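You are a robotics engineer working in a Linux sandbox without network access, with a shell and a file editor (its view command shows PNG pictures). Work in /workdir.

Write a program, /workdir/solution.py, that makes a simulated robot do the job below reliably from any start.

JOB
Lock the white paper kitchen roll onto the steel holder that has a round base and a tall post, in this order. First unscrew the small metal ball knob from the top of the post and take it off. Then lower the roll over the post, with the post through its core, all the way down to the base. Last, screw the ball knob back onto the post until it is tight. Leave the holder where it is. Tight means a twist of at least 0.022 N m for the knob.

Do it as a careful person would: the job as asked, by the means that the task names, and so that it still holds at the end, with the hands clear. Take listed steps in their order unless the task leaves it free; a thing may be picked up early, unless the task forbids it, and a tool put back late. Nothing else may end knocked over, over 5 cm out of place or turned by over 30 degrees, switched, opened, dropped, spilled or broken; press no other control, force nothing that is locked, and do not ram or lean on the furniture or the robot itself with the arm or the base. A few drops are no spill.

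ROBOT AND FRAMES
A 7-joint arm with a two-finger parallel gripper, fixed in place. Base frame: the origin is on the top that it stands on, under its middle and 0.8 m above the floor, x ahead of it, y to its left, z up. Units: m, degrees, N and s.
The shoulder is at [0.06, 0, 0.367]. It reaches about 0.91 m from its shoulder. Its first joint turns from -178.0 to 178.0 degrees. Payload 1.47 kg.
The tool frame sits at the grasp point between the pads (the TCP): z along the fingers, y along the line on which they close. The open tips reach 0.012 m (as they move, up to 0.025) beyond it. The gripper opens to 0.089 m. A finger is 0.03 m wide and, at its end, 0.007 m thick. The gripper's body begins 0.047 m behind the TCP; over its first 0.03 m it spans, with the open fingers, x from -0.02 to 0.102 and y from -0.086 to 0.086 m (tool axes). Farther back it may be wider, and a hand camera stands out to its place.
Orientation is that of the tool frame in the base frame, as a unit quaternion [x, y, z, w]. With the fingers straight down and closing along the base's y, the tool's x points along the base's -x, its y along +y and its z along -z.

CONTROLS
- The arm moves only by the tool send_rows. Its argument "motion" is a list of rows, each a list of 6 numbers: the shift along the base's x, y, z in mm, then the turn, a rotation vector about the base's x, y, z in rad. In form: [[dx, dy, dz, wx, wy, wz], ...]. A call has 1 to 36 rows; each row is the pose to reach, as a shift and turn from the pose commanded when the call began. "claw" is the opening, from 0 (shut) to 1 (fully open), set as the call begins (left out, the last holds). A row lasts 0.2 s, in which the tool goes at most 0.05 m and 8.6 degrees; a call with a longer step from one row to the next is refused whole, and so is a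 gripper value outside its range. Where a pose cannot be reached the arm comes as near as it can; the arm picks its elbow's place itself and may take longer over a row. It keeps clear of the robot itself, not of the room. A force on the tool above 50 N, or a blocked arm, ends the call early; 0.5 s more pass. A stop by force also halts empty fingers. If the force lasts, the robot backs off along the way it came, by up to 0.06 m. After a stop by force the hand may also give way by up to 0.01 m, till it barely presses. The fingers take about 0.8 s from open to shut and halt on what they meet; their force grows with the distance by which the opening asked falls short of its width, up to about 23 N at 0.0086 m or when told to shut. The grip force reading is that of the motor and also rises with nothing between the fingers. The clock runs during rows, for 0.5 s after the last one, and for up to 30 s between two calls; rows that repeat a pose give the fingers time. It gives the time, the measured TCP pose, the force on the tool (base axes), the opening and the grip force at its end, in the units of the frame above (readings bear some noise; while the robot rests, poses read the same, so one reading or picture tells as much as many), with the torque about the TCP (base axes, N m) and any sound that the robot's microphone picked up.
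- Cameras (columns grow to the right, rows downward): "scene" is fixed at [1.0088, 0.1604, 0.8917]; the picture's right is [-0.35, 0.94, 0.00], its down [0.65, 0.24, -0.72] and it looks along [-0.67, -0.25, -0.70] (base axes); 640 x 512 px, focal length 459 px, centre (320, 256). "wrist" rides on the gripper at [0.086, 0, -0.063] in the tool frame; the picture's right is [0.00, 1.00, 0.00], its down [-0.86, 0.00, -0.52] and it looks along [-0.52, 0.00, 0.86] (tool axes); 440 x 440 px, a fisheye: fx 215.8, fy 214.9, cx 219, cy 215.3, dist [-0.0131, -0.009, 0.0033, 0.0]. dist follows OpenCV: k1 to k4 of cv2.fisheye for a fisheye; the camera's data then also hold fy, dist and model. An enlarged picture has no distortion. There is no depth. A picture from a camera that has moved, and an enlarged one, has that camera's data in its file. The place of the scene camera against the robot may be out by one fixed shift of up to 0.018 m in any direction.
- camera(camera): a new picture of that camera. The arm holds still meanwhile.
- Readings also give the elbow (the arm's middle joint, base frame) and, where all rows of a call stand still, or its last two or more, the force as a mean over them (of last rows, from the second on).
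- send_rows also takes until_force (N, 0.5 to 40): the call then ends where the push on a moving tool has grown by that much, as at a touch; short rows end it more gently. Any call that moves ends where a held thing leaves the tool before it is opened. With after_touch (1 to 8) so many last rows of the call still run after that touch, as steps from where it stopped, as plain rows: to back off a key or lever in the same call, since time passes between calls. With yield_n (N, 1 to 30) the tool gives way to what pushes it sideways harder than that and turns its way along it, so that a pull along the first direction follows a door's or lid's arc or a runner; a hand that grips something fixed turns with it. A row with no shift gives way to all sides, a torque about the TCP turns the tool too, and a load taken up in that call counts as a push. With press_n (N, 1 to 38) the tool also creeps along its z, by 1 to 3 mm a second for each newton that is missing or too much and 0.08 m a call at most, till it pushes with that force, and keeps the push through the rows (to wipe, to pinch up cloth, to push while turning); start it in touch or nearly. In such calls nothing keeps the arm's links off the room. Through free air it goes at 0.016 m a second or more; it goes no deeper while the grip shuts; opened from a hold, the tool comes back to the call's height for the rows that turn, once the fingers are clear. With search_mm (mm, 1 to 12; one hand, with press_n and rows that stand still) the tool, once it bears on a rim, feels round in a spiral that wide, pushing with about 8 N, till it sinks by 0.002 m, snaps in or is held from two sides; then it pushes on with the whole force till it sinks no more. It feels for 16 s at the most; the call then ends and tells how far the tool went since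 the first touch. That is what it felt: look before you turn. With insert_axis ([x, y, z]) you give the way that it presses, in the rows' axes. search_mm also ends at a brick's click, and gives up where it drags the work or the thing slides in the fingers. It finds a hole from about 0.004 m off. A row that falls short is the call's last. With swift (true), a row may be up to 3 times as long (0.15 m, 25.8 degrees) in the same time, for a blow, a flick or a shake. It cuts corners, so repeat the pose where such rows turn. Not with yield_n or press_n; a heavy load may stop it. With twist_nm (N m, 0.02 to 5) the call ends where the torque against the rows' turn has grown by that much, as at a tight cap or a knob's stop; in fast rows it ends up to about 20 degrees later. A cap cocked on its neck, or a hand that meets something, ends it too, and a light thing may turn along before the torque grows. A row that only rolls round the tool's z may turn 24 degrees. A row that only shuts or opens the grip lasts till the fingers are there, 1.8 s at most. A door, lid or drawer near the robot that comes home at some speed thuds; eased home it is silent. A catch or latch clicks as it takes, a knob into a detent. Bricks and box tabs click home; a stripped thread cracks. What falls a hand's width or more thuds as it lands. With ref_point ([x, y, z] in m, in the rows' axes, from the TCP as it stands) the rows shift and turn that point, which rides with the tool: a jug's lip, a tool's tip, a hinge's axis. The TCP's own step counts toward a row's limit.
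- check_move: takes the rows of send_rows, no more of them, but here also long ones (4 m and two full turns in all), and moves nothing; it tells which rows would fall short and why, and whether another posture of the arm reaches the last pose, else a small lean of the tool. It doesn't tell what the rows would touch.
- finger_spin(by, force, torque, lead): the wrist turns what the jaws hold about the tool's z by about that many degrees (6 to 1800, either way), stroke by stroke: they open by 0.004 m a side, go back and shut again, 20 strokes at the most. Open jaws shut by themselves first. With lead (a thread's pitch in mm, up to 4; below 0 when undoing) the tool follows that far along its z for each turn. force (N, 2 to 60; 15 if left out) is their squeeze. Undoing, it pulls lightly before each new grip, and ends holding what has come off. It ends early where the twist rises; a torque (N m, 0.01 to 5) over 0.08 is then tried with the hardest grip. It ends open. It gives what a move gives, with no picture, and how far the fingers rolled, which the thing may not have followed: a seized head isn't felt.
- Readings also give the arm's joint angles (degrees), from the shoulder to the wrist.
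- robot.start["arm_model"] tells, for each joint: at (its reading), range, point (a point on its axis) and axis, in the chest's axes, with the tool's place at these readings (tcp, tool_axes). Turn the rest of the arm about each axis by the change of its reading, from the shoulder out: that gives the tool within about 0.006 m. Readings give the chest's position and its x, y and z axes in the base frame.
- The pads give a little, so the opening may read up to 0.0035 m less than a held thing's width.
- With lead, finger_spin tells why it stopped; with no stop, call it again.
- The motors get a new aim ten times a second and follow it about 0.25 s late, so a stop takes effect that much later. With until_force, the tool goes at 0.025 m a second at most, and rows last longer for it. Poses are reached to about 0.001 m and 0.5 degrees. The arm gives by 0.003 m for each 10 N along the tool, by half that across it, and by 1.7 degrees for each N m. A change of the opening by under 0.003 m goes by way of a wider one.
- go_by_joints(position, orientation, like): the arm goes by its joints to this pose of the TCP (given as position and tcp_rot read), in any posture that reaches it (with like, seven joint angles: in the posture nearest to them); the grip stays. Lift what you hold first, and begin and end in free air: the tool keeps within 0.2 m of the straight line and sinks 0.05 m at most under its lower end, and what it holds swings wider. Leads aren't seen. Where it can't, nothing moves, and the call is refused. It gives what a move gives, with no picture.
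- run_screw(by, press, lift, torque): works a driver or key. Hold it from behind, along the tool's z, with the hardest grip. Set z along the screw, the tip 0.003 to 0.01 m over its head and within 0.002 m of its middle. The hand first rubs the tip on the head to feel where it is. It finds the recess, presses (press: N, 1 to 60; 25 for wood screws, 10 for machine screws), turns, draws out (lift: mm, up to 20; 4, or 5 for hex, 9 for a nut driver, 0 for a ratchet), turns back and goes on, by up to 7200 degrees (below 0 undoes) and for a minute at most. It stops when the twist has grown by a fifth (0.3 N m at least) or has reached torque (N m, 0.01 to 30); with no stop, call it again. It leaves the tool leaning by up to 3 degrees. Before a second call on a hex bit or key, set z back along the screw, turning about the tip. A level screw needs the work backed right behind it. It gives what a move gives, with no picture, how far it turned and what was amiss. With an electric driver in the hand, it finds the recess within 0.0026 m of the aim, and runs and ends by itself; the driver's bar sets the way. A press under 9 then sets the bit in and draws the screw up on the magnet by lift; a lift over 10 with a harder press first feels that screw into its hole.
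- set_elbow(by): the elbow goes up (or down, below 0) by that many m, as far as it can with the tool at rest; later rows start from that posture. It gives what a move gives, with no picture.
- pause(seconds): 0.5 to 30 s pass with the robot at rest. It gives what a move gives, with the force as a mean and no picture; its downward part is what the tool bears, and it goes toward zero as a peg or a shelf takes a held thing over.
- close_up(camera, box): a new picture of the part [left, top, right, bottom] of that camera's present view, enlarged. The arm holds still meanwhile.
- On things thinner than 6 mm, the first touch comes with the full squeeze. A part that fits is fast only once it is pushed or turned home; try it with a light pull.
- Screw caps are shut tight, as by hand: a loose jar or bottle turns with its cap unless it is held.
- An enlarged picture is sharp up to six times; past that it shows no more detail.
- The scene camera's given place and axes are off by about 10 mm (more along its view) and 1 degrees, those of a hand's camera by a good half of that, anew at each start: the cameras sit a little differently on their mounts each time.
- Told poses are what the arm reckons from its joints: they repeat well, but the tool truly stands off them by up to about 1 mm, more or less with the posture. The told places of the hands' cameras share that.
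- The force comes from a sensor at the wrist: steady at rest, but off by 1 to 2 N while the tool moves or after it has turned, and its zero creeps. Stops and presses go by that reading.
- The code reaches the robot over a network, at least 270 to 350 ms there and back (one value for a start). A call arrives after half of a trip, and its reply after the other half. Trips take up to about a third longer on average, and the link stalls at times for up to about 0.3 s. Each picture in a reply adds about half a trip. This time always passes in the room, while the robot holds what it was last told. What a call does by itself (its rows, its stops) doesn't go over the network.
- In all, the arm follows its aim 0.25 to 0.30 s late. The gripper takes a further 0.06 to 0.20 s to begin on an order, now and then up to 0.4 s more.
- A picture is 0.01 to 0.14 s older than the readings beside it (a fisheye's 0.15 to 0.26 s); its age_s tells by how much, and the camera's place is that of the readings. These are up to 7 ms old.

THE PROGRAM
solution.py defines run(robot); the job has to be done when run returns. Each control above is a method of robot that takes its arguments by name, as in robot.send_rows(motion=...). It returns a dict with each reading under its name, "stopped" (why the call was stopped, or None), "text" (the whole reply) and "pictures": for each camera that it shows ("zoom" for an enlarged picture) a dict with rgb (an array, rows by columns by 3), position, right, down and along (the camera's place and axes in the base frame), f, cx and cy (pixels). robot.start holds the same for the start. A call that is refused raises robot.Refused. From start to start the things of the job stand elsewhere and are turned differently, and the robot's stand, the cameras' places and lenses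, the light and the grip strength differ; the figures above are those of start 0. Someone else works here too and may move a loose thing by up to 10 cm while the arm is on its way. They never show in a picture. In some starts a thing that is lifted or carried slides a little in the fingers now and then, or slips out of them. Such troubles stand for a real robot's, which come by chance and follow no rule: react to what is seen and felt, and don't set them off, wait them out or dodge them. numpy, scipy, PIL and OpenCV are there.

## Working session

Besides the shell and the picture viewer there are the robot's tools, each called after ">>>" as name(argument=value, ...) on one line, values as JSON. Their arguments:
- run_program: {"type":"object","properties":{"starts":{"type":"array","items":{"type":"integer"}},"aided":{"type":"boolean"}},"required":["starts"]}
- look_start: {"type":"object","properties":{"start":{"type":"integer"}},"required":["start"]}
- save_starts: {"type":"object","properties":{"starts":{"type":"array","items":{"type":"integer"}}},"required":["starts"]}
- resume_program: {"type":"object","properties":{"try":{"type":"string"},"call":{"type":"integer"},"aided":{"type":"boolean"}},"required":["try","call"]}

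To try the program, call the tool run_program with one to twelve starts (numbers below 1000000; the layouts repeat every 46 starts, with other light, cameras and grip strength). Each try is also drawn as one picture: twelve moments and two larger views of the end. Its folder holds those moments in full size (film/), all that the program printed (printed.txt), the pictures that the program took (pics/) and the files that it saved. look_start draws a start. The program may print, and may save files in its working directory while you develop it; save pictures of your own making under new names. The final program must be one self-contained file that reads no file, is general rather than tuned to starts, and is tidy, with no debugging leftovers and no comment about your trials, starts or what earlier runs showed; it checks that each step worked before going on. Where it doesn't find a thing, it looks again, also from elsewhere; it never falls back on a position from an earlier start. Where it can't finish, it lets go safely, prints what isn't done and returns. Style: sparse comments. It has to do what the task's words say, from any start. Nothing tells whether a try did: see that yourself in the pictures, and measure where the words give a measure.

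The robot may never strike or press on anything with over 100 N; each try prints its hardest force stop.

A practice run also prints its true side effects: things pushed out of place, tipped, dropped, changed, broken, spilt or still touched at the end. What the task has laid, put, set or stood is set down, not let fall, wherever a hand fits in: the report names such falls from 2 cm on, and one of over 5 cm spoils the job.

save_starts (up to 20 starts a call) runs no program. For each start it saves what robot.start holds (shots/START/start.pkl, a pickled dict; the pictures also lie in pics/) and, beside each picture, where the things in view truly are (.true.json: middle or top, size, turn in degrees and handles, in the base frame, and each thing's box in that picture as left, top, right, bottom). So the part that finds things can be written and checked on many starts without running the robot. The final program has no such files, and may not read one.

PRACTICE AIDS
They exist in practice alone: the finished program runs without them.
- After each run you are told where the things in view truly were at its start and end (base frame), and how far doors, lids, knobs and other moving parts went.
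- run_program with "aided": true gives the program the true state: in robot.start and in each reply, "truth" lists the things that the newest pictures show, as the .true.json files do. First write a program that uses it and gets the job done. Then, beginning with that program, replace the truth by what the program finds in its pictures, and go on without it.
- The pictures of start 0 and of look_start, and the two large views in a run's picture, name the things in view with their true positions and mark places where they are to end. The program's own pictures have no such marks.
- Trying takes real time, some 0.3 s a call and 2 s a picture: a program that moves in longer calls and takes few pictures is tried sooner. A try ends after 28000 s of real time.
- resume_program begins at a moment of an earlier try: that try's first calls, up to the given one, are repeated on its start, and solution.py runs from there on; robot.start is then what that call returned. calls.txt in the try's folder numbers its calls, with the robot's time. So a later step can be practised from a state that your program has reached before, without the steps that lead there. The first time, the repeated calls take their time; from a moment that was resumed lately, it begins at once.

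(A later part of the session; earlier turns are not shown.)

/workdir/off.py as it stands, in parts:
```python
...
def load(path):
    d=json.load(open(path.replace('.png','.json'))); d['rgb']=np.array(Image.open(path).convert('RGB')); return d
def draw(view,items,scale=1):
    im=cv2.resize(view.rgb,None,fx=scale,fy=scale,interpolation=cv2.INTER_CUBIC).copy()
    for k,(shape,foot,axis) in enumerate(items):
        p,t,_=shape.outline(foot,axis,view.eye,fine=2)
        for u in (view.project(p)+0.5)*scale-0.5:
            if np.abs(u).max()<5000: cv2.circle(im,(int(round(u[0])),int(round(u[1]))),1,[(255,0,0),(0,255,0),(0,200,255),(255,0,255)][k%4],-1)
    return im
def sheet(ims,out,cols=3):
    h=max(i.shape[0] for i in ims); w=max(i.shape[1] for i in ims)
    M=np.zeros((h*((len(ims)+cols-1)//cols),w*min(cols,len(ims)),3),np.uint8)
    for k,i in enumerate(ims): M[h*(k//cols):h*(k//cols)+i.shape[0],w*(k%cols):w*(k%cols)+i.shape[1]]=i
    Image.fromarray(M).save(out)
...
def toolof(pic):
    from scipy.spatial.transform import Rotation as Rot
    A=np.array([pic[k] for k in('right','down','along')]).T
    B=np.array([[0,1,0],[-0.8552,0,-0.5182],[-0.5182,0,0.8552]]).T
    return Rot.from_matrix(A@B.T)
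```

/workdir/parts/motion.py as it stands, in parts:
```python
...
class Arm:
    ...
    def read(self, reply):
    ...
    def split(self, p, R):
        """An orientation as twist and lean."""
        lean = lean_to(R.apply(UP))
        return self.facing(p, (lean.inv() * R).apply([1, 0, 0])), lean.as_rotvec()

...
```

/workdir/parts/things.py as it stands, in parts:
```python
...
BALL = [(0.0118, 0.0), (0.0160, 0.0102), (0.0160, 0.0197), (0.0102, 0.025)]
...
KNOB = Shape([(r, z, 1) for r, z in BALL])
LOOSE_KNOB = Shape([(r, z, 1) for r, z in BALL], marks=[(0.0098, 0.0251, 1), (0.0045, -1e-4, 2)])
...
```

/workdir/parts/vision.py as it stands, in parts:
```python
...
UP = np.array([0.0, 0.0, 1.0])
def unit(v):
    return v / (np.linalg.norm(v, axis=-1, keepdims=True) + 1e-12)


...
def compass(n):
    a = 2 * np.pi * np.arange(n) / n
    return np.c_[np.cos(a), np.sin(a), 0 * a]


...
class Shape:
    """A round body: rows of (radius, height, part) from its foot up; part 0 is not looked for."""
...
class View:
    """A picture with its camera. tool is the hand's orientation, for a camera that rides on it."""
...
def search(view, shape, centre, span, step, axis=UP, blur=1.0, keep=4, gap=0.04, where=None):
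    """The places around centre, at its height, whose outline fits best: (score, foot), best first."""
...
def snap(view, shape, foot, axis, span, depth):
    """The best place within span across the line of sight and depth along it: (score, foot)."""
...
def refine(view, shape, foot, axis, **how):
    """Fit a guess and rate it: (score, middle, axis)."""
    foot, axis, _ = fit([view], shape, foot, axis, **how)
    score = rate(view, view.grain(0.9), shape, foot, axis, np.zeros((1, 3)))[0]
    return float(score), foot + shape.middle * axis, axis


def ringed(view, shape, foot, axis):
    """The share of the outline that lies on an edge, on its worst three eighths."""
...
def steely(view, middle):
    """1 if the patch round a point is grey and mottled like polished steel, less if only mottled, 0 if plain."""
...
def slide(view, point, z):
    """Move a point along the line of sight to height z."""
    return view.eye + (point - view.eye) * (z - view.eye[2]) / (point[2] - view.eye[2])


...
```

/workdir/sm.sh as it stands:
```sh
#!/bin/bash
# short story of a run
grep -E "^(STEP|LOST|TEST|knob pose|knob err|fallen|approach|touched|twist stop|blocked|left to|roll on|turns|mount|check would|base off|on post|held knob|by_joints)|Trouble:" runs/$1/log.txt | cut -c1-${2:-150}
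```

```bash
cd /workdir; for s in 14 21; do echo == $s; ./sm.sh 030_start$s 170 | head -70; done
```

```text
== 14
STEP finding the holder and the roll
mount [ 0.0021  0.0051 -0.0077 -0.0085  0.0006 -0.001 ] post [ 0.0018 -0.2906  0.    ] worst 1.81 err [ 0.0008 -0.0006]
STEP taking the knob off
on post 0.263 [-0.0001 -0.      0.    ] [ 0.0007 -0.0006]
turns 2281.0
approach 50 -1.9797 0.071
STEP lowering the roll over the post
LOST [ 0.0077 -0.2589  0.    ]
fallen roll 0.147 [-0.0548 -0.3196  0.049 ] [ 0.8083  0.5888 -0.0023] ([0.426, -0.61, -0.75], 90, 77.0)
fallen roll 0.2676 [0.0607 0.1115 0.0485] [0.1378 0.9904 0.006 ] ([0.426, -0.61, -0.75], 90, 77.0)
fallen roll 0.2992 [-0.0278 -0.6869  0.0484] [-0.8271  0.5608  0.0372] ([0.426, -0.61, -0.75], 90, 77.0)
fallen roll 0.2021 [ 0.0709 -0.2653  0.0491] [0.8466 0.5314 0.0303] ([0.426, -0.61, -0.75], 90, 77.0)
fallen roll 0.3199 [ 0.1002 -0.8037  0.0486] [-0.0151  0.9999 -0.0024] ([0.426, -0.61, -0.75], 90, 77.0)
fallen roll 0.2018 [ 0.3016 -0.462   0.0486] [0.3681 0.9298 0.0025] ([0.426, -0.61, -0.75], 90, 77.0)
fallen roll 0.2659 [ 0.1106 -0.7456  0.0492] [-0.9838  0.1758 -0.0355] ([0.426, -0.61, -0.75], 90, 77.0)
fallen roll 0.2295 [ 0.3717 -0.326   0.0486] [0.3872 0.922  0.0019] ([0.426, -0.61, -0.75], 90, 77.0)
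fallen roll 0.213 [ 0.5111 -0.228   0.0486] [0.0035 1.     0.0058] ([0.426, -0.61, -0.75], 90, 77.0)
fallen roll 0.2962 [ 0.331  -0.1793  0.0484] [ 0.3186  0.9479 -0.0028] ([0.426, -0.61, -0.75], 90, 77.0)
fallen roll 0.1692 [0.5116 0.0673 0.0491] [-0.5015  0.8651  0.0134] ([0.426, -0.61, -0.75], 90, 77.0)
fallen roll 0.2255 [0.19   0.6178 0.0486] [ 0.8002  0.5997 -0.0072] ([0.426, -0.61, -0.75], 90, 77.0)
fallen roll 0.2662 [0.1595 0.606  0.0489] [-0.363   0.9318  0.0008] ([0.426, -0.61, -0.75], 90, 77.0)
fallen roll 0.1616 [0.2135 0.5191 0.0489] [ 0.9746  0.2233 -0.0141] ([0.426, -0.61, -0.75], 90, 77.0)
fallen roll 0.2187 [-0.0635  0.9648  0.0487] [ 0.9646  0.2634 -0.0123] ([0.426, -0.61, -0.75], 90, 77.0)
<run_path>.Trouble: the roll was not found
== 21
STEP finding the holder and the roll
mount [-0.0036 -0.0011 -0.0023  0.01   -0.0039  0.0005] post [ 0.0626 -0.2571  0.    ] worst 1.0113 err [-0.0004 -0.0001]
STEP taking the knob off
by_joints refused [ 0.0626 -0.2571  0.4   ] 0
on post 0.263 [0.0001 0.0001 0.    ] [-0.0003 -0.    ]
turns 2210.0
approach 40 -1.4642 0.1116
LOST [ 0.0633 -0.3956  0.    ]
knob pose 0.61 [-0.0137 -0.4252  0.0121] [-0.0023  0.0002 -1.    ] ([-0.012, -0.425, 0.013], 180, -104.0)
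knob pose 0.45 [ 0.1397 -0.2846  0.0379] [-0.9993  0.0375 -0.0001] ([-0.012, -0.425, 0.013], 180, -104.0)
approach 55 3.0267 0.0954
knob pose 0.77 [-0.0126 -0.425   0.0127] [-0.0047 -0.0057 -1.    ] ([-0.012, -0.425, 0.013], 180, -104.0)
knob err [-0.0006  0.0002 -0.0005]
approach 42 -1.9794 0.1125
LOST [-0.0184 -0.4536  0.    ]
knob pose 0.46 [-0.0053 -0.4562 -0.0391] [ 0.9468 -0.3147 -0.0667] ([-0.008, -0.461, 0.013], 180, -90.0)
knob pose 0.23 [-0.1096 -0.344   0.0121] [0.0316 0.9958 0.0859] ([-0.008, -0.461, 0.013], 180, -90.0)
knob pose 0.18 [ 0.0306 -0.2786 -0.0234] [0.6538 0.7252 0.216 ] ([-0.008, -0.461, 0.013], 180, -90.0)
knob pose 0.32 [ 0.1722 -0.4837  0.0028] [-0.9954  0.0083  0.0958] ([-0.008, -0.461, 0.013], 180, -90.0)
knob pose 0.41 [ 0.15   -0.6213 -0.001 ] [-0.0076 -0.9998  0.0207] ([-0.008, -0.461, 0.013], 180, -90.0)
by_joints refused [ 0.0766 -0.2891  0.4   ] -20.7692
knob pose 0.0 [ 0.1524 -0.2655 -0.0394] [ 0.1078 -0.9931 -0.0467] ([-0.008, -0.461, 0.013], 180, -90.0)
knob pose 0.0 [-0.0087 -0.2882  0.0635] [-0.3342  0.9419 -0.0322] ([-0.008, -0.461, 0.013], 180, -90.0)
knob pose 0.48 [ 0.1481 -0.6233  0.0136] [0.0158 0.9969 0.0772] ([-0.008, -0.461, 0.013], 180, -90.0)
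knob pose 0.44 [ 0.0054 -0.4942  0.0619] [ 0.9297  0.3676 -0.0248] ([-0.008, -0.461, 0.013], 180, -90.0)
by_joints refused [ 0.1628 -0.2582  0.4   ] -68.2445
knob pose 0.25 [ 0.1818 -0.3327  0.0117] [ 0.9929  0.0482 -0.1087] ([-0.008, -0.461, 0.013], 180, -90.0)
knob pose 0.58 [-0.0107 -0.4624  0.0107] [-0.0014 -0.0083 -1.    ] ([-0.008, -0.461, 0.013], 180, -90.0)
approach 55 3.0267 0.11
knob pose 0.8 [-0.0087 -0.4618  0.0133] [-0.003  -0.0042 -1.    ] ([-0.008, -0.461, 0.013], 180, -90.0)
knob err [-0.0005  0.0003 -0.0005]
approach 42 -1.9794 0.1125
knob pose 0.79 [-0.0979 -0.3659 -0.0087] [-0.0151 -0.0096  0.9998] ([-0.097, -0.371, 0.013], 0, 129.0)
knob pose 0.34 [-0.1756 -0.3261  0.0267] [ 0.0108 -0.9868 -0.1613] ([-0.097, -0.371, 0.013], 0, 129.0)
approach 55 0.0 0.0674
knob pose 0.65 [-0.098  -0.3708  0.0126] [ 0.0016 -0.0101  0.9999] ([-0.097, -0.371, 0.013], 0, 129.0)
knob err [-0.0009  0.0003 -0.0005]
approach 40 -1.4642 0.1116
LOST [-0.0988 -0.3716  0.    ]
knob pose 0.48 [-0.1363 -0.3544  0.0291] [-0.4009  0.914  -0.0626] ([-0.134, -0.352, 0.019], 141, 37.0)
knob pose 0.41 [ 0.1511 -0.2555 -0.0355] [ 0.9958 -0.0058  0.0918] ([-0.134, -0.352, 0.019], 141, 37.0)
by_joints refused [ 0.1628 -0.2582  0.4   ] -68.2445
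knob pose 0.56 [ 0.1457 -0.2716  0.0102] [-0.1332  0.9911 -0.0014] ([-0.134, -0.352, 0.019], 141, 37.0)
knob pose 0.24 [ 0.1855 -0.3298  0.0523] [ 0.9021 -0.4283  0.0523] ([-0.134, -0.352, 0.019], 141, 37.0)
knob pose 0.0 [ 0.0294 -0.1943  0.0572] [-0.0104  0.9978  0.0658] ([-0.134, -0.352, 0.019], 141, 37.0)
approach 65 2.7115 0.0372
knob pose 0.0 [ 0.1484 -0.2713 -0.0199] [ 0.008  -0.9994  0.0341] ([-0.134, -0.352, 0.019], 141, 37.0)
knob pose 0.52 [-0.1347 -0.3529  0.0282] [ 0.3788 -0.9255  0.0019] ([-0.134, -0.352, 0.019], 141, 37.0)
knob pose 0.0 [-0.0865 -0.3     0.051 ] [ 0.0495 -0.9897 -0.1342] ([-0.134, -0.352, 0.019], 141, 37.0)
approach 65 1.5783 0.0825
knob pose 0.57 [-0.1332 -0.3566  0.023 ] [-0.382  -0.9232 -0.043 ] ([-0.134, -0.352, 0.019], 141, 37.0)
knob err [ 0.0008 -0.0046  0.004 ]
approach 65 1.5326 0.1366
knob pose 0.44 [-0.1349 -0.3578  0.0235] [ 0.9548 -0.0028  0.2971] ([-0.134, -0.352, 0.019], 141, 37.0)
knob pose 0.37 [-0.1411 -0.837   0.0628] [-0.9613  0.2743 -0.0257] ([-0.134, -0.352, 0.019], 141, 37.0)
knob pose 0.35 [-0.1212 -0.8896  0.0135] [ 0.8885  0.4125 -0.201 ] ([-0.134, -0.352, 0.019], 141, 37.0)
knob pose 0.41 [ 0.1484 -0.6243  0.0122] [ 0.0341 -0.9971 -0.0683] ([-0.134, -0.352, 0.019], 141, 37.0)
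knob pose 0.0 [ 0.1517 -0.762  -0.0401] [-0.087   0.995  -0.0485] ([-0.134, -0.352, 0.019], 141, 37.0)
knob pose 0.39 [ 0.1979 -0.4853  0.0615] [-0.7167 -0.694   0.0686] ([-0.134, -0.352, 0.019], 141, 37.0)
knob pose 0.49 [-0.1334 -0.35    0.0273] [0.7188 0.6926 0.0598] ([-0.134, -0.352, 0.019], 141, 37.0)
by_joints refused [ 0.1628 -0.2582  0.4   ] 111.7555
knob pose 0.33 [-0.1352 -0.1243 -0.037 ] [-0.9613 -0.2708  0.0508] ([-0.134, -0.352, 0.019], 141, 37.0)
knob pose 0.42 [-0.14   -0.3512  0.0104] [-0.7694 -0.6273 -0.1207] ([-0.134, -0.352, 0.019], 141, 37.0)
knob pose 0.34 [-0.0779 -0.2882  0.0642] [-0.0152  0.9993 -0.0331] ([-0.134, -0.352, 0.019], 141, 37.0)
knob pose 0.0 [ 0.1533 -0.2685 -0.0393] [-0.0457  0.9986 -0.0253] ([-0.134, -0.352, 0.019], 141, 37.0)
knob pose 0.33 [-0.1345 -0.8394  0.0273] [ 0.982  0.058 -0.18 ] ([-0.134, -0.352, 0.019], 141, 37.0)
knob pose 0.55 [ 0.1387 -0.6191  0.0353] [-0.0098 -0.9999 -0.0051] ([-0.134, -0.352, 0.019], 141, 37.0)
approach 53 1.6516 0.1485
check would fall short: row 1 (row 1: the arm is stretched; short by 0.011 m and 2.0 degrees; another posture of the arm reaches the last pose)
approach 52 1.7916 0.1189
```

View /workdir/runs/030_start14/film.png

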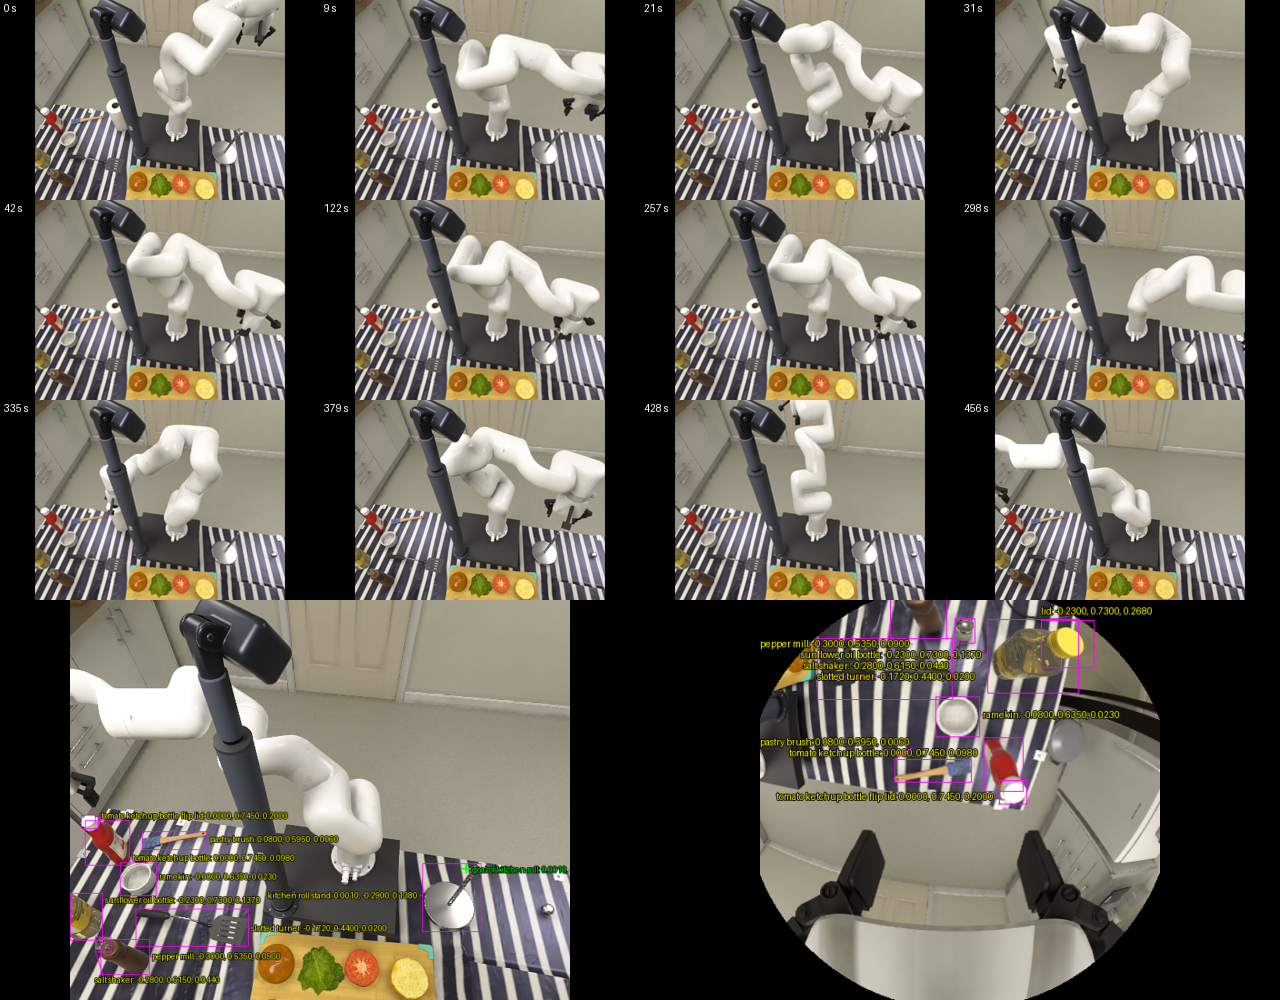

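View /workdir/runs/030_start21/film.png

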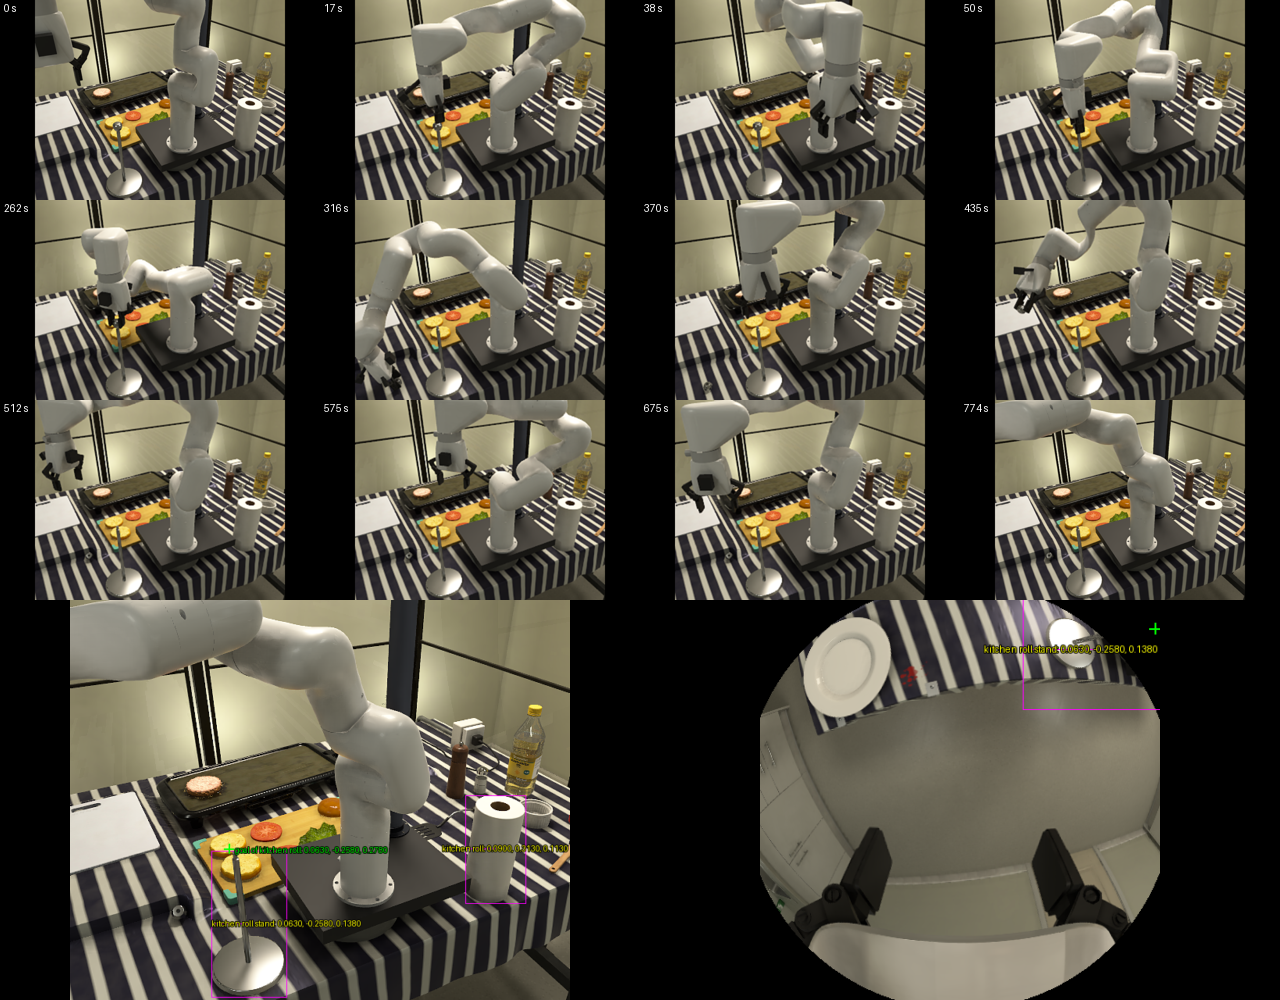

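```bash
cd /workdir && grep -B9 -m1 "^LOST" runs/030_start14/log.txt | cut -c1-330; echo; grep -B7 "^LOST" runs/030_start21/log.txt | cut -c1-260; grep -c . runs/030_start0/log.txt; ./sm.sh 030_start0 130 | sed -n 1,60p
```

```text
roll err [-0.0008  0.    ] [0.0822 0.348  0.    ]
  . 330.2 [0.0807, 0.3143, 0.2781] J [83, -28, 3, 151, 2, 56, -92] F [0.2, 0.4, -0.6] T 0.01 op 0.0664    
  . 331.5 [0.0796, 0.3141, 0.2781] J [83, -28, 3, 151, 2, 56, -91] F [-0.1, 0.5, -0.6] T 0.01 op 0.0664    
  . 334.8 [0.0802, 0.3137, 0.228] J [83, -22, 4, 156, 2, 46, -91] F [0.5, -0.1, -0.3] T 0.0 op 0.0664    
  . 337.3 [0.0803, 0.3145, 0.2285] J [83, -22, 4, 156, 2, 46, -91] F [0.53, -0.25, 0.63] T -0.01 op 0.0316    
  . 339.2 [0.0796, 0.3146, 0.2477] J [83, -24, 4, 154, 2, 50, -91] F [0.4, -0.7, -1.9] T 0.0 op 0.0316    
  . 341.7 [0.0797, 0.3142, 0.308] J [84, -30, 2, 148, 1, 62, -91] F [0.4, -0.3, -1.8] T 0.01 op 0.0312    
  . 349.9 [0.3159, -0.125, 0.523] J [33, -44, -31, 113, -22, 106, -61] F [0.4, -0.6, -1.2] T 0.0 op 0.03    
  . 355.5 [0.0077, -0.2589, 0.5231] J [-10, -65, -33, 112, -36, 122, -35] F [0.4, -0.5, 0.2] T -0.01 op 0.0 stopped in row 23: the held thing left the tool; the command   [('stand', [0.001, -0.29, 0.138], 0, 114.0), ('roll', [0.439, -0.554, -0.749], 90, 77.0), ('knob', [0.032, -0.563, 0.013], 0, -111.0)]
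LOST [ 0.0077 -0.2589  0.    ]

turns 2210.0
  . 264.2 [0.0628, -0.2582, 0.3035] J [7, -106, -47, 148, -60, 125, -154] F [0.19, -0.28, -0.37] T 0.0 op 0.0307    
  . 266.7 [0.0626, -0.2578, 0.3156] J [4, -102, -47, 147, -57, 122, -155] F [-0.1, -0.2, -0.3] T -0.01 op 0.0307    
approach 40 -1.4642 0.1116
    (np.float64(0.0), array([ 0., -0.,  0.])) [ 0.064  -0.628   0.0185]
  . 270.1 [0.0624, -0.258, 0.3296] J [-4, -90, -47, 147, -52, 112, -111] F [-0.1, -0.1, -0.3] T -0.02 op 0.0307    
  . 273.5 [0.0633, -0.3956, 0.3297] J [5, -68, -65, 126, -56, 96, -60] F [-0.3, -0.2, -0.2] T -0.02 op 0.0 stopped in row 14: the held thing left the tool; the command   [('stand', [0.063, -0.258, 0.138], 0, 70.0), ('roll', [0.09, 0.313, 0.113], 0, 68.0), ('kn
LOST [ 0.0633 -0.3956  0.    ]
--
  . 313.5 [-0.0142, -0.4322, 0.0301] J [-96, 41, -3, 111, 3, 50, -2] F [-0.4, 0.0, -0.4] T -0.03 op 0.0496    
  . 314.7 [-0.0133, -0.432, 0.0307] J [-97, 41, -3, 112, 3, 49, -2] F [0.1, 0.3, -0.1] T 0.0 op 0.0496    
  . 316.0 [-0.0141, -0.4319, 0.03] J [-96, 41, -3, 111, 3, 50, -2] F [0.2, 0.2, 0.1] T 0.01 op 0.0496    
  . 318.6 [-0.0141, -0.432, 0.0301] J [-96, 41, -3, 111, 3, 50, -2] F [-0.13, 0.09, 0.22] T -0.01 op 0.0326    
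approach 42 -1.9794 0.1125
    (np.float64(-62.643834190296104), array([-0.6837, -0.6738,  0.    ])) [-0.0719 -0.4039  0.0203]
  . 321.0 [-0.0184, -0.4536, 0.0861] J [-97, 36, -2, 107, 2, 59, -1] F [-0.3, -0.1, 0.0] T -0.02 op 0.0 stopped in row 5: the held thing left the tool; the commande   [('stand', [0.063, -0.258, 0.138], 0, 70.0), ('roll', [0.09, 0.313, 0.113], 0, 68.0), ('knob'
LOST [-0.0184 -0.4536  0.    ]
--
knob err [-0.0009  0.0003 -0.0005]
  . 491.8 [-0.0979, -0.371, 0.0668] J [-109, 22, -3, 142, 4, 17, -4] F [-0.48, 0.25, 0.14] T 0.0 op 0.0496    
  . 495.1 [-0.0979, -0.3704, 0.0262] J [-110, 30, -2, 140, 6, 10, -4] F [0.2, 0.0, 0.1] T 0.01 op 0.0496    
  . 497.5 [-0.0978, -0.3703, 0.0262] J [-110, 30, -2, 140, 6, 10, -4] F [0.38, 0.14, 0.14] T 0.01 op 0.0318    
approach 40 -1.4642 0.1116
    (np.float64(0.0), array([ 0., -0.,  0.])) [ 0.064  -0.628   0.0185]
  . 499.9 [-0.0988, -0.3716, 0.0868] J [-108, 18, -5, 142, 4, 20, -3] F [0.5, 0.2, 0.1] T -0.01 op 0.0 stopped in row 5: the held thing left the tool; the commande   [('stand', [0.063, -0.258, 0.138], 0, 70.0), ('roll', [0.09, 0.313, 0.113], 0, 68.0), ('knob',
LOST [-0.0988 -0.3716  0.    ]
799
STEP finding the holder and the roll
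mount [-0.0011  0.0049 -0.0044 -0.0022  0.0032 -0.0016] post [ 0.302  -0.0702  0.    ] worst 1.1932 err [ 0.     -0.0002]
STEP taking the knob off
on post 0.263 [0.0001 0.     0.    ] [ 0.0001 -0.0001]
turns 2210.0
approach 55 -1.977 0.0606
TEST DROP
LOST [ 0.3315 -0.0665  0.    ]
knob pose 0.7 [ 0.3298 -0.0664  0.0173] [-0.024  -0.0037  0.9997] ([0.332, -0.066, 0.025], 0, -89.0)
approach 55 1.9131 0.0097
knob pose 0.51 [ 0.3311 -0.0669  0.0248] [0.6935 0.7129 0.1042] ([0.332, -0.066, 0.025], 0, -89.0)
knob err [0.003  0.0001 0.003 ]
approach 65 2.2248 0.0091
knob pose 0.43 [ 0.3306 -0.0675  0.0244] [ 0.0101 -0.0053  0.9999] ([0.332, -0.066, 0.025], 0, -89.0)
knob pose 0.24 [0.3    0.1204 0.0618] [-0.0885  0.9958 -0.0252] ([0.332, -0.066, 0.025], 0, -89.0)
by_joints refused [ 0.1763 -0.0949  0.4   ] 120.0
knob pose 0.0 [ 0.1093 -0.1477 -0.0038] [-0.9954 -0.0845 -0.0442] ([0.332, -0.066, 0.025], 0, -89.0)
knob pose 0.44 [ 0.0014 -0.1434  0.0666] [ 0.0009 -1.     -0.0084] ([0.332, -0.066, 0.025], 0, -89.0)
knob pose 0.0 [ 0.0494 -0.1487 -0.0311] [-0.9926 -0.0626  0.1043] ([0.332, -0.066, 0.025], 0, -89.0)
knob pose 0.33 [ 0.3388 -0.1993  0.063 ] [0.6524 0.7552 0.0638] ([0.332, -0.066, 0.025], 0, -89.0)
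knob pose 0.73 [ 0.3309 -0.0667  0.0235] [-0.0151  0.0016  0.9999] ([0.332, -0.066, 0.025], 0, -89.0)
approach 55 1.9412 0.0094
knob pose 0.44 [ 0.3312 -0.0672  0.0245] [0.6417 0.7615 0.0916] ([0.332, -0.066, 0.025], 0, -89.0)
knob pose 0.69 [ 0.3325 -0.0679  0.024 ] [0.0128 0.0235 0.9996] ([0.332, -0.066, 0.025], 0, -89.0)
knob pose 0.46 [0.2787 0.114  0.0121] [-0.9886 -0.0817 -0.1261] ([0.332, -0.066, 0.025], 0, -89.0)
knob pose 0.38 [ 0.3238 -0.0724 -0.0143] [ 0.9279  0.3681 -0.0593] ([0.332, -0.066, 0.025], 0, -89.0)
approach 55 1.9113 0.0097
knob pose 0.53 [ 0.3307 -0.067   0.0244] [0.6884 0.7141 0.1276] ([0.332, -0.066, 0.025], 0, -89.0)
knob err [0.0033 0.0001 0.003 ]
approach 65 2.2184 0.0092
knob pose 0.31 [ 0.3305 -0.0677  0.0241] [-0.0252  0.0111  0.9996] ([0.332, -0.066, 0.025], 0, -89.0)
knob pose 0.79 [ 0.3338 -0.064   0.0204] [ 0.0069 -0.0301  0.9995] ([0.332, -0.066, 0.025], 0, -89.0)
approach 55 1.7407 0.0111
knob pose 0.48 [ 0.3308 -0.0672  0.0246] [0.6858 0.7193 0.1111] ([0.332, -0.066, 0.025], 0, -89.0)
knob pose 0.0 [ 0.8066  0.2265 -0.0387] [0.9923 0.1035 0.0685] ([0.332, -0.066, 0.025], 0, -89.0)
knob pose 0.56 [0.5698 0.4272 0.0669] [-0.9989 -0.0245 -0.0401] ([0.332, -0.066, 0.025], 0, -89.0)
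approach 45 1.6674 0.2814
knob pose 0.23 [0.5705 0.4337 0.0056] [-0.0238 -0.0026  0.9997] ([0.332, -0.066, 0.025], 0, -89.0)
knob pose 0.33 [ 0.4077  0.4167 -0.0068] [ 0.0767 -0.9965  0.0324] ([0.332, -0.066, 0.025], 0, -89.0)
knob pose 0.28 [0.4286 0.4201 0.0413] [-0.0627  0.9974 -0.0352] ([0.332, -0.066, 0.025], 0, -89.0)
knob pose 0.31 [ 0.7509 -0.1625  0.0626] [ 0.9638  0.2609 -0.0549] ([0.332, -0.066, 0.025], 0, -89.0)
knob pose 0.77 [ 0.3337 -0.0653  0.0171] [ 0.0288 -0.0008  0.9996] ([0.332, -0.066, 0.025], 0, -89.0)
approach 55 1.7924 0.0107
knob pose 0.42 [ 0.3313 -0.0669  0.0248] [0.6908 0.718  0.0852] ([0.332, -0.066, 0.025], 0, -89.0)
knob pose 0.41 [ 0.3902  0.2149 -0.0339] [ 0.9981 -0.0536 -0.0313] ([0.332, -0.066, 0.025], 0, -89.0)
knob pose 0.47 [0.2792 0.1129 0.0124] [-0.996  -0.0658 -0.0603] ([0.332, -0.066, 0.025], 0, -89.0)
by_joints refused [ 0.1763 -0.0949  0.4   ] -38.1544
knob pose 0.5 [ 0.0341 -0.1535 -0.0243] [-0.0042 -0.9978  0.0656] ([0.332, -0.066, 0.025], 0, -89.0)
knob pose 0.75 [ 0.3326 -0.0657  0.02  ] [0.0103 0.0089 0.9999] ([0.332, -0.066, 0.025], 0, -89.0)
knob pose 0.38 [ 0.3494 -0.097   0.0654] [ 0.8116 -0.5842  0.0099] ([0.332, -0.066, 0.025], 0, -89.0)
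approach 55 1.7996 0.0106
knob pose 0.47 [ 0.33   -0.0665  0.0227] [ 0.4135  0.9102 -0.0241] ([0.332, -0.066, 0.025], 0, -89.0)
knob pose 0.66 [ 0.3329 -0.0656  0.0114] [ 0.0231 -0.0128  0.9997] ([0.332, -0.066, 0.025], 0, -89.0)
knob pose 0.46 [0.2808 0.1087 0.0118] [0.9962 0.0702 0.0515] ([0.332, -0.066, 0.025], 0, -89.0)
approach 55 1.8152 0.0105
knob pose 0.75 [ 0.3305 -0.0668  0.0243] [0.0043 0.0165 0.9999] ([0.332, -0.066, 0.025], 0, -89.0)
knob err [-0.0012 -0.0007 -0.0005]
approach 70 -2.04 0.0561
knob pose 0.87 [ 0.4962 -0.0603 -0.0051] [-0.0011 -0.0234  0.9997] ([0.501, -0.06, 0.013], 0, -113.0)
approach 55 0.0 0.0394
```

```bash
cd /workdir && for d in runs/0{1,2,3}*; do f=$d/log.txt; [ -f $f ] || continue; h=$(grep "^held roll" $f | head -1 | sed 's/.*true//' | tr -d ' ' | sed 's/array//'); k=$(grep "^held knob" $f | head -1 | sed 's/.*true//'| tr -d ' '| sed 's/array//'); l=$(grep -o "the [a-z]* slipped" $d/printed.txt | awk '{printf "%s ", $2}'); t=$(grep -c "TEST DROP" $f); [ -n "$h$k$l" ] && echo "${d#runs/} roll $h knob $k lost: $l td$t"; done
```

```text
013_start0 roll (([-0.0005,0.0319,0.1159]),0) knob (([0.0002,0.0001,0.0256]),1) lost:  td0
013_start15 roll (([0.0005,0.031,0.1171]),0) knob  lost: knob  td0
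013_start26 roll (([-0.0008,0.0328,0.1164]),3) knob (([0.0002,0.0002,0.0269]),1) lost:  td0
013_start4 roll (([-0.0005,0.0334,0.1156]),1) knob (([-0.0001,-0.0003,0.027]),1) lost:  td0
013_start6 roll (([0.0001,0.0318,0.116]),0) knob (([-0.,-0.0002,0.0266]),1) lost: knob  td0
013_start8 roll  knob (([-0.0015,0.0002,0.0317]),0) lost: roll  td0
024_start0 roll (([0.0009,0.0323,0.1157]),0) knob (([-0.0007,-0.0006,0.0267]),0) lost:  td0
024_start15 roll (([-0.001,0.0194,0.133]),6) knob (([0.0005,-0.0001,0.0268]),0) lost: knob knob knob  td0
024_start26 roll (([-0.,0.0319,0.1168]),2) knob (([-0.0001,-0.0003,0.0262]),0) lost:  td0
024_start4 roll (([-0.0006,0.0324,0.1159]),0) knob (([0.0013,-0.,0.0261]),0) lost:  td0
024_start6 roll (([-0.0005,0.0314,0.1159]),0) knob (([0.0003,0.0003,0.0273]),0) lost: roll roll knob  td0
024_start8 roll  knob  lost: knob  td0
025_start0 roll  knob  lost: knob  td1
025_start1 roll (([0.0006,0.0322,0.1165]),1) knob (([0.0003,0.0002,0.0259]),0) lost: knob knob  td1
025_start2 roll  knob  lost: roll  td1
025_start3 roll (([0.0003,0.031,0.1159]),0) knob (([0.0001,0.0005,0.0264]),0) lost: knob  td1
025_start5 roll  knob  lost: roll  td0
025_start8 roll (([-0.0003,0.0321,0.1158]),0) knob (([-0.0005,-0.0005,0.0273]),0) lost: knob  td0
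026_start1 roll (([-0.0004,0.0317,0.1154]),0) knob  lost: roll  td0
026_start4 roll (([0.0007,0.0324,0.115]),0) knob  lost:  td0
027_start1 roll (([0.0038,0.0334,0.1196]),178) knob  lost: roll  td0
027_start4 roll (([-0.0002,0.0308,0.1246]),180) knob  lost:  td0
029_start2 roll (([0.0033,0.0323,0.1225]),2) knob  lost:  td0
029_start4 roll (([-0.0002,0.0308,0.1089]),179) knob  lost:  td0
030_start0 roll (([-0.0004,0.0329,0.1157]),0) knob (([0.0001,0.0001,0.026]),0) lost: knob  td1
030_start14 roll  knob  lost: roll  td0
030_start2 roll (([-0.0056,0.0357,0.1219]),176) knob (([0.002,-0.0002,0.0267]),0) lost: roll  td1
030_start21 roll  knob  lost: knob knob knob  td0
030_start3 roll (([-0.0001,0.0312,0.1153]),1) knob (([0.001,-0.0006,0.0267]),1) lost: knob  td1
030_start5 roll (([0.0004,0.0297,0.115]),1) knob (([0.0005,0.0002,0.0271]),0) lost: knob  td0
```

```bash
cd /workdir && cat t29.py; echo ----; cat t31.py; echo ----; cat off.py; cat mont.py
```

```text
import sys,re,glob,pickle
from off import *
def note(*a): pass
exec(open('parts/vision.py').read()+open('parts/things.py').read())
def arr(s): return np.array([float(x) for x in s.replace(',',' ').split()])
data=[]
for d in sorted(glob.glob('runs/02[45]_start*')):
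    L=open(d+'/log.txt').read()
    mount=arr(re.search(r'^mount \[([^\]]*)\]',L,re.M).group(1))
    zs=[]
    for f in sorted(glob.glob(d+'/pics/*.png')):
        if 'wrist' in f: w=f
        if 'zoom' in f: zs.append((f,w,json.load(open(f.replace('.png','.json')))))
    k=0
    for m in re.finditer(r'^knob pose (\S+)(?: \S+)? \[([^\]]*)\] \[([^\]]*)\] \(\[([^\]]*)\], (\S+), (\S+)\)',L,re.M):
        sc,mid,ax,tr,tilt,yaw=float(m[1]),arr(m[2]),arr(m[3]),arr(m[4]),float(m[5]),float(m[6])
        for j in range(k,len(zs)):
            f,w,pic=zs[j]
            q=(mid-pic['position'])@np.array([pic[x] for x in('right','down','along')]).T
            if q[2]<0.03 or pic['f']/q[2]<2000: continue
            uv=np.array([pic['cx'],pic['cy']])+pic['f']*q[:2]/q[2]
            if np.abs(uv/440-0.5).max()>0.4: continue
            v=View(load(f),toolof(load(w)),mount)
            s=rate(v,v.grain(0.9),KNOB,mid-KNOB.middle*unit(ax),unit(ax),np.zeros((1,3)))[0]
            if abs(s-sc)<0.06:
                k=j+1
                true=np.linalg.norm(np.cross(unit(mid-v.eye),tr-v.eye))<0.012
                data.append(dict(f=f,w=w,mount=mount,sc=sc,mid=mid,ax=unit(ax),tr=tr,tilt=tilt,yaw=yaw,true=true)); break
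        else: print(d,'no pic',sc,end='; ')
pickle.dump(data,open('kp.pkl','wb')); print(len(data),sum(x['true'] for x in data))
ims=[]
for x in data:
    if x['true'] and ((x['tilt']<20)!=(x['ax'][2]>0.7) or x['tilt']>20):
        v=View(load(x['f']),toolof(load(x['w'])),x['mount']); print(x['f'][5:],x['tilt'],x['yaw'],np.round(x['ax'],2),x['sc'])
        ims.append(cv2.resize(draw(v,[(KNOB,x['mid']-KNOB.middle*x['ax'],x['ax'])]),(250,250),interpolation=cv2.INTER_AREA))
sheet(ims,'a.png',6)
----
import pickle,numpy as np
D,R=pickle.load(open('kr.pkl','rb'))
for names in (('top1',),('top1','hole')):
  print(names)
  for (tag,c,ax,eye),r in zip(D,R):
    if ax is None: continue
    H=[(0.65*s+0.35*g,m,b,s,g) for n in names for how,s,g,m,b in r[n]]
    ok=max([h for h in H if h[2]@ax>0.93],key=lambda h:h[0],default=H[0]); no=max((h for h in H if h[2]@ax<0.8),key=lambda h:h[0])
    if ok[0]-no[0]<0.04 or ok[0]<0.55 or np.linalg.norm(np.cross(ok[1]-c,(c-eye)/np.linalg.norm(c-eye)))>0.002: print(' ',tag,round(np.linalg.norm(c-eye),2),np.round(ax,1),'ok',np.round([ok[0],ok[3],ok[4]],2),np.round(ok[1]-c,3),'no',np.round([no[0],no[3],no[4]],2),np.round(no[2],1))
----
import json,sys,numpy as np,cv2,pickle
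from PIL import Image
def load(path):
    d=json.load(open(path.replace('.png','.json'))); d['rgb']=np.array(Image.open(path).convert('RGB')); return d
def draw(view,items,scale=1):
    im=cv2.resize(view.rgb,None,fx=scale,fy=scale,interpolation=cv2.INTER_CUBIC).copy()
    for k,(shape,foot,axis) in enumerate(items):
        p,t,_=shape.outline(foot,axis,view.eye,fine=2)
        for u in (view.project(p)+0.5)*scale-0.5:
            if np.abs(u).max()<5000: cv2.circle(im,(int(round(u[0])),int(round(u[1]))),1,[(255,0,0),(0,255,0),(0,200,255),(255,0,255)][k%4],-1)
    return im
def sheet(ims,out,cols=3):
    h=max(i.shape[0] for i in ims); w=max(i.shape[1] for i in ims)
    M=np.zeros((h*((len(ims)+cols-1)//cols),w*min(cols,len(ims)),3),np.uint8)
    for k,i in enumerate(ims): M[h*(k//cols):h*(k//cols)+i.shape[0],w*(k%cols):w*(k%cols)+i.shape[1]]=i
    Image.fromarray(M).save(out)
import glob,re,ast
def run11(s):
    """pictures of run 011 by tag, with truth"""
    d=f'runs/011_start{s}'; files=sorted(glob.glob(d+'/pics/*.png'))[2:]
    lines=[l for l in open(d+'/printed.txt') if ' t None ' in l]
    groups=[]
    for f in files:
        if 'zoom' in f: groups[-1].append(f)
        else: groups.append([f])
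    out=[]
    for l,g in zip(lines,groups):
        tag=l.split(' t None')[0]; p=np.array([float(x) for x in re.search(r'\[([^\]]*)\]',l).group(1).split()])
        tr={a.strip():(np.array(b),c) for a,b,c in ast.literal_eval(l[l.rindex('[('):])} if '[(' in l else {}
        out.append((tag,p,tr,g))
    return out
S11=[0,4,5,6,11,14,15,16,17,26,31,34]
def toolof(pic):
    from scipy.spatial.transform import Rotation as Rot
    A=np.array([pic[k] for k in('right','down','along')]).T
    B=np.array([[0,1,0],[-0.8552,0,-0.5182],[-0.5182,0,0.8552]]).T
    return Rot.from_matrix(A@B.T)
import sys
from PIL import Image, ImageDraw
def mont(files,out,cols=3,cell=None):
    ims=[Image.open(f).convert('RGB') for f in files]
    if cell: ims=[i.resize((cell,int(i.height*cell/i.width)),Image.LANCZOS) for i in ims]
    w=max(i.width for i in ims); h=max(i.height for i in ims)
    M=Image.new('RGB',(w*min(cols,len(ims)),h*((len(ims)+cols-1)//cols)))
    for k,i in enumerate(ims):
        M.paste(i,(w*(k%cols),h*(k//cols))); ImageDraw.Draw(M).text((w*(k%cols)+3,h*(k//cols)+3),'/'.join(files[k].split('/')[-3::2]),fill=(255,0,0))
    M.save(out)
if __name__=='__main__':
    mont(sys.argv[4:],sys.argv[1],int(sys.argv[2]),int(sys.argv[3]) or None)
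```

```bash
cd /workdir && cat > t34.py <<'EOF'
import sys,re,glob,pickle
from off import *
def note(*a): pass
exec(open('parts/vision.py').read()+open('parts/things.py').read())
def arr(s): return np.array([float(x) for x in s.replace(',',' ').split()])
def collect(pat):
  data=[]
  for d in sorted(glob.glob(pat)):
    L=open(d+'/log.txt').read()
    mount=arr(re.search(r'^mount \[([^\]]*)\]',L,re.M).group(1))
    zs=[]
    for f in sorted(glob.glob(d+'/pics/*.png'),key=lambda f:int(f.split('/')[-1].split('_')[0])):
        if 'wrist' in f: w=f
        if 'zoom' in f: zs.append((f,w))
    lines=[l for l in L.splitlines() if re.match('measure|shiny|knob pose',l)]
    if len(zs)!=len(lines): print(d,len(zs),len(lines))
    for l,(f,w) in zip(lines,zs):
        m=re.match(r'knob pose (\S+) \[([^\]]*)\] \[([^\]]*)\] \(\[([^\]]*)\], (\S+), (\S+)\)',l)
        if not m: continue
        sc,mid,ax,tr,tilt,yaw=float(m[1]),arr(m[2]),arr(m[3]),arr(m[4]),float(m[5]),float(m[6])
        v=View(load(f),toolof(load(w)),mount)
        true=np.linalg.norm(np.cross(unit(mid-v.eye),tr-v.eye))<0.012
        data.append(dict(f=f,w=w,mount=mount,sc=sc,mid=mid,ax=unit(ax),tr=tr,tilt=tilt,yaw=yaw,true=true,far=np.linalg.norm(mid-v.eye)))
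  return data
if __name__=="__main__":
  data=collect('runs/030_start*')
  pickle.dump(data,open('k30.pkl','wb')); print(len(data),sum(x['true'] for x in data))
  ims=[]
  for x in data:
    if x['true'] and (x['sc']<0.6):
        v=View(load(x['f']),toolof(load(x['w'])),x['mount']); print(x['f'][5:],x['tilt'],x['yaw'],np.round(x['ax'],2),x['sc'],round(x['far'],2))
        ims.append(cv2.resize(draw(v,[(LOOSE_KNOB,x['mid']-KNOB.middle*x['ax'],x['ax'])]),(250,250),interpolation=cv2.INTER_AREA))
  sheet(ims,'a.png',6)
  print(sorted([(x['sc'],round(float(x['far']),2)) for x in data if not x['true']])[-14:])
EOF
python3 t34.py
```

```text
96 46
030_start0/pics/067_zoom.png 0.0 -89.0 [0.69 0.71 0.1 ] 0.51 0.17
030_start0/pics/079_zoom.png 0.0 -89.0 [ 0.01 -0.01  1.  ] 0.43 0.17
030_start0/pics/122_zoom.png 0.0 -89.0 [0.64 0.76 0.09] 0.44 0.17
030_start0/pics/141_zoom.png 0.0 -89.0 [0.69 0.71 0.13] 0.53 0.17
030_start0/pics/153_zoom.png 0.0 -89.0 [-0.03  0.01  1.  ] 0.31 0.17
030_start0/pics/168_zoom.png 0.0 -89.0 [0.69 0.72 0.11] 0.48 0.17
030_start0/pics/233_zoom.png 0.0 -89.0 [0.69 0.72 0.09] 0.42 0.17
030_start0/pics/273_zoom.png 0.0 -89.0 [ 0.41  0.91 -0.02] 0.47 0.17
030_start21/pics/077_zoom.png 180.0 -90.0 [ 0.95 -0.31 -0.07] 0.46 0.51
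030_start21/pics/100_zoom.png 180.0 -90.0 [ 0.93  0.37 -0.02] 0.44 0.46
030_start21/pics/113_zoom.png 180.0 -90.0 [-0.   -0.01 -1.  ] 0.58 0.46
030_start21/pics/170_zoom.png 141.0 37.0 [-0.4   0.91 -0.06] 0.48 0.44
030_start21/pics/207_zoom.png 141.0 37.0 [ 0.38 -0.93  0.  ] 0.52 0.45
030_start21/pics/216_zoom.png 141.0 37.0 [-0.38 -0.92 -0.04] 0.57 0.15
030_start21/pics/227_zoom.png 141.0 37.0 [ 0.95 -0.    0.3 ] 0.44 0.16
030_start21/pics/255_zoom.png 141.0 37.0 [0.72 0.69 0.06] 0.49 0.45
030_start21/pics/278_zoom.png 141.0 37.0 [-0.77 -0.63 -0.12] 0.42 0.51
030_start3/pics/133_zoom.png 90.0 -126.0 [-0.8   0.59 -0.01] 0.56 0.17
[(0.41, 0.48), (0.41, 0.54), (0.41, 0.56), (0.43, 0.41), (0.44, 0.41), (0.45, 0.48), (0.46, 0.46), (0.46, 0.49), (0.47, 0.47), (0.48, 0.46), (0.5, 0.55), (0.55, 0.45), (0.56, 0.41), (0.56, 0.47)]
```

View /workdir/a.png

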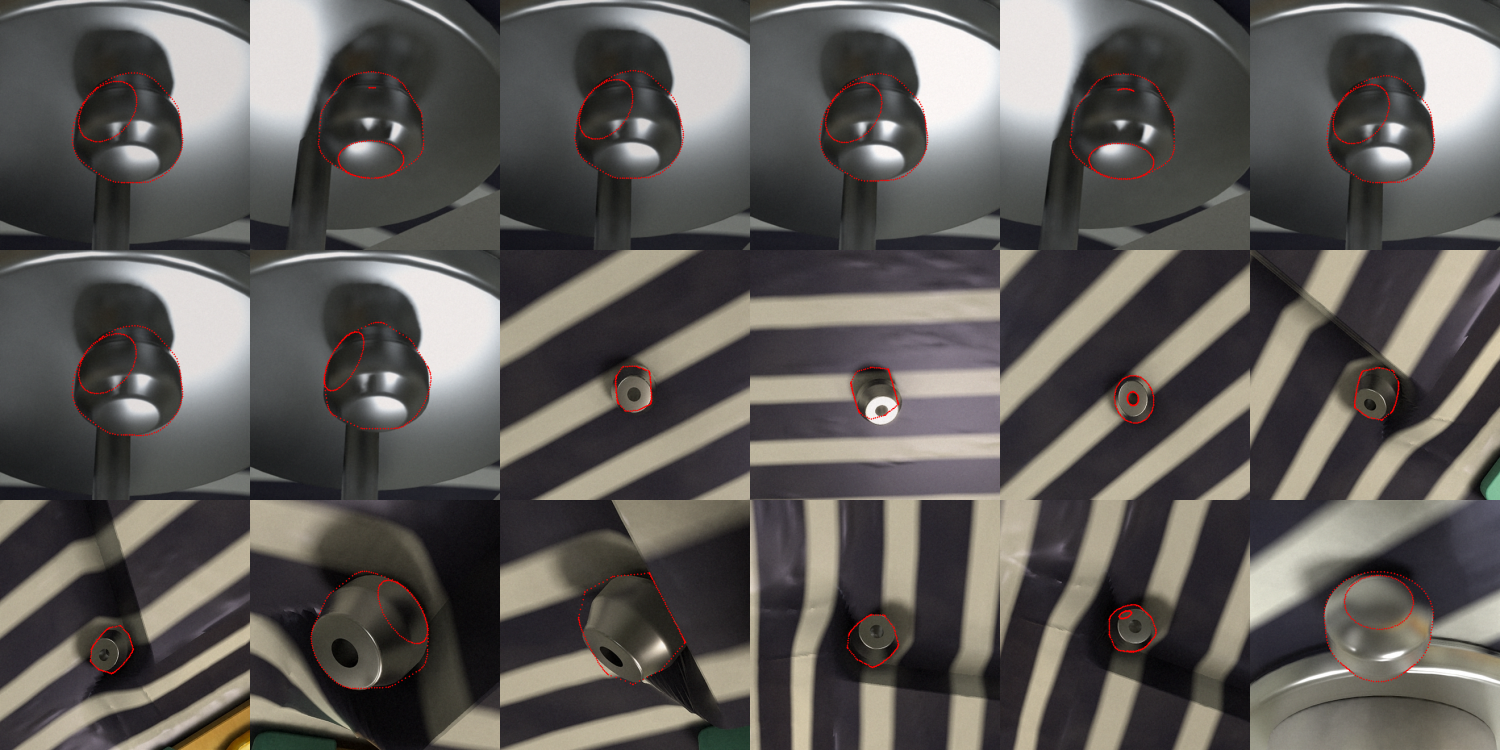

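```bash
cd /workdir && cat > t35.py <<'EOF'
from t34 import *
from multiprocessing import Pool
D=pickle.load(open('k30.pkl','rb'))
old=pickle.load(open('kp.pkl','rb'))
for x in old: x['far']=np.linalg.norm(x['mid']-View(load(x['f']),toolof(load(x['w'])),x['mount']).eye)
D=D+old
P=[(r,z,1) for r,z in BALL]
S={'now':LOOSE_KNOB,'bot':Shape(P,marks=[(0.0098,0.0251,1),(0.0045,-1e-4,2),(0.0115,-1e-4,2)])}
AX=[UP,-UP,*compass(16)]+[unit(c+s*UP) for s in (1,-1) for c in compass(8)]
def one(x):
    v=View(load(x['f']),toolof(load(x['w'])),x['mount'])
    # the guess: the middle of the close-up, at the range of the old result
    pic=v.pic; ray=unit(np.array([(220-pic['cx'])/pic['f'],(220-pic['cy'])/pic['f'],1])@v.axes)
    guess=v.eye+ray*x['far']
    if np.linalg.norm(guess-x['mid'])>0.015: guess=x['mid']
    if x['far']>0.3 and x['true']: guess=slide(v,guess,0.0125)
    span=0.005 if x['far']>0.3 else 0.012
    reach=max(0.002*pic['f']/x['far'],3); out={}
    for n,sh in S.items():
        fits=[]
        for k,axis in enumerate(AX):
            foot=guess-KNOB.middle*axis
            for foot in (foot,snap(v,sh,foot,axis,span,0.03)[1]):
                s,m,b=refine(v,sh,foot,axis,shift=[0.006]*3,tilt=2 if abs(axis[2])==1 else 8,reach=reach)
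                fits.append((0.65*s+0.35*ringed(v,KNOB,m-KNOB.middle*b,b),m,b,k,steely(v,m)))
        out[n]=fits
    return out
if __name__=="__main__":
    print(len(D))
    with Pool(2) as p: R=p.map(one,D,4)
    pickle.dump((D,R),open('k35.pkl','wb'))
EOF
export OMP_NUM_THREADS=1 OPENBLAS_NUM_THREADS=1; time timeout 570 python3 t35.py
```

```text
200
real	9m30.012s
user	0m2.328s
sys	0m0.325s
```

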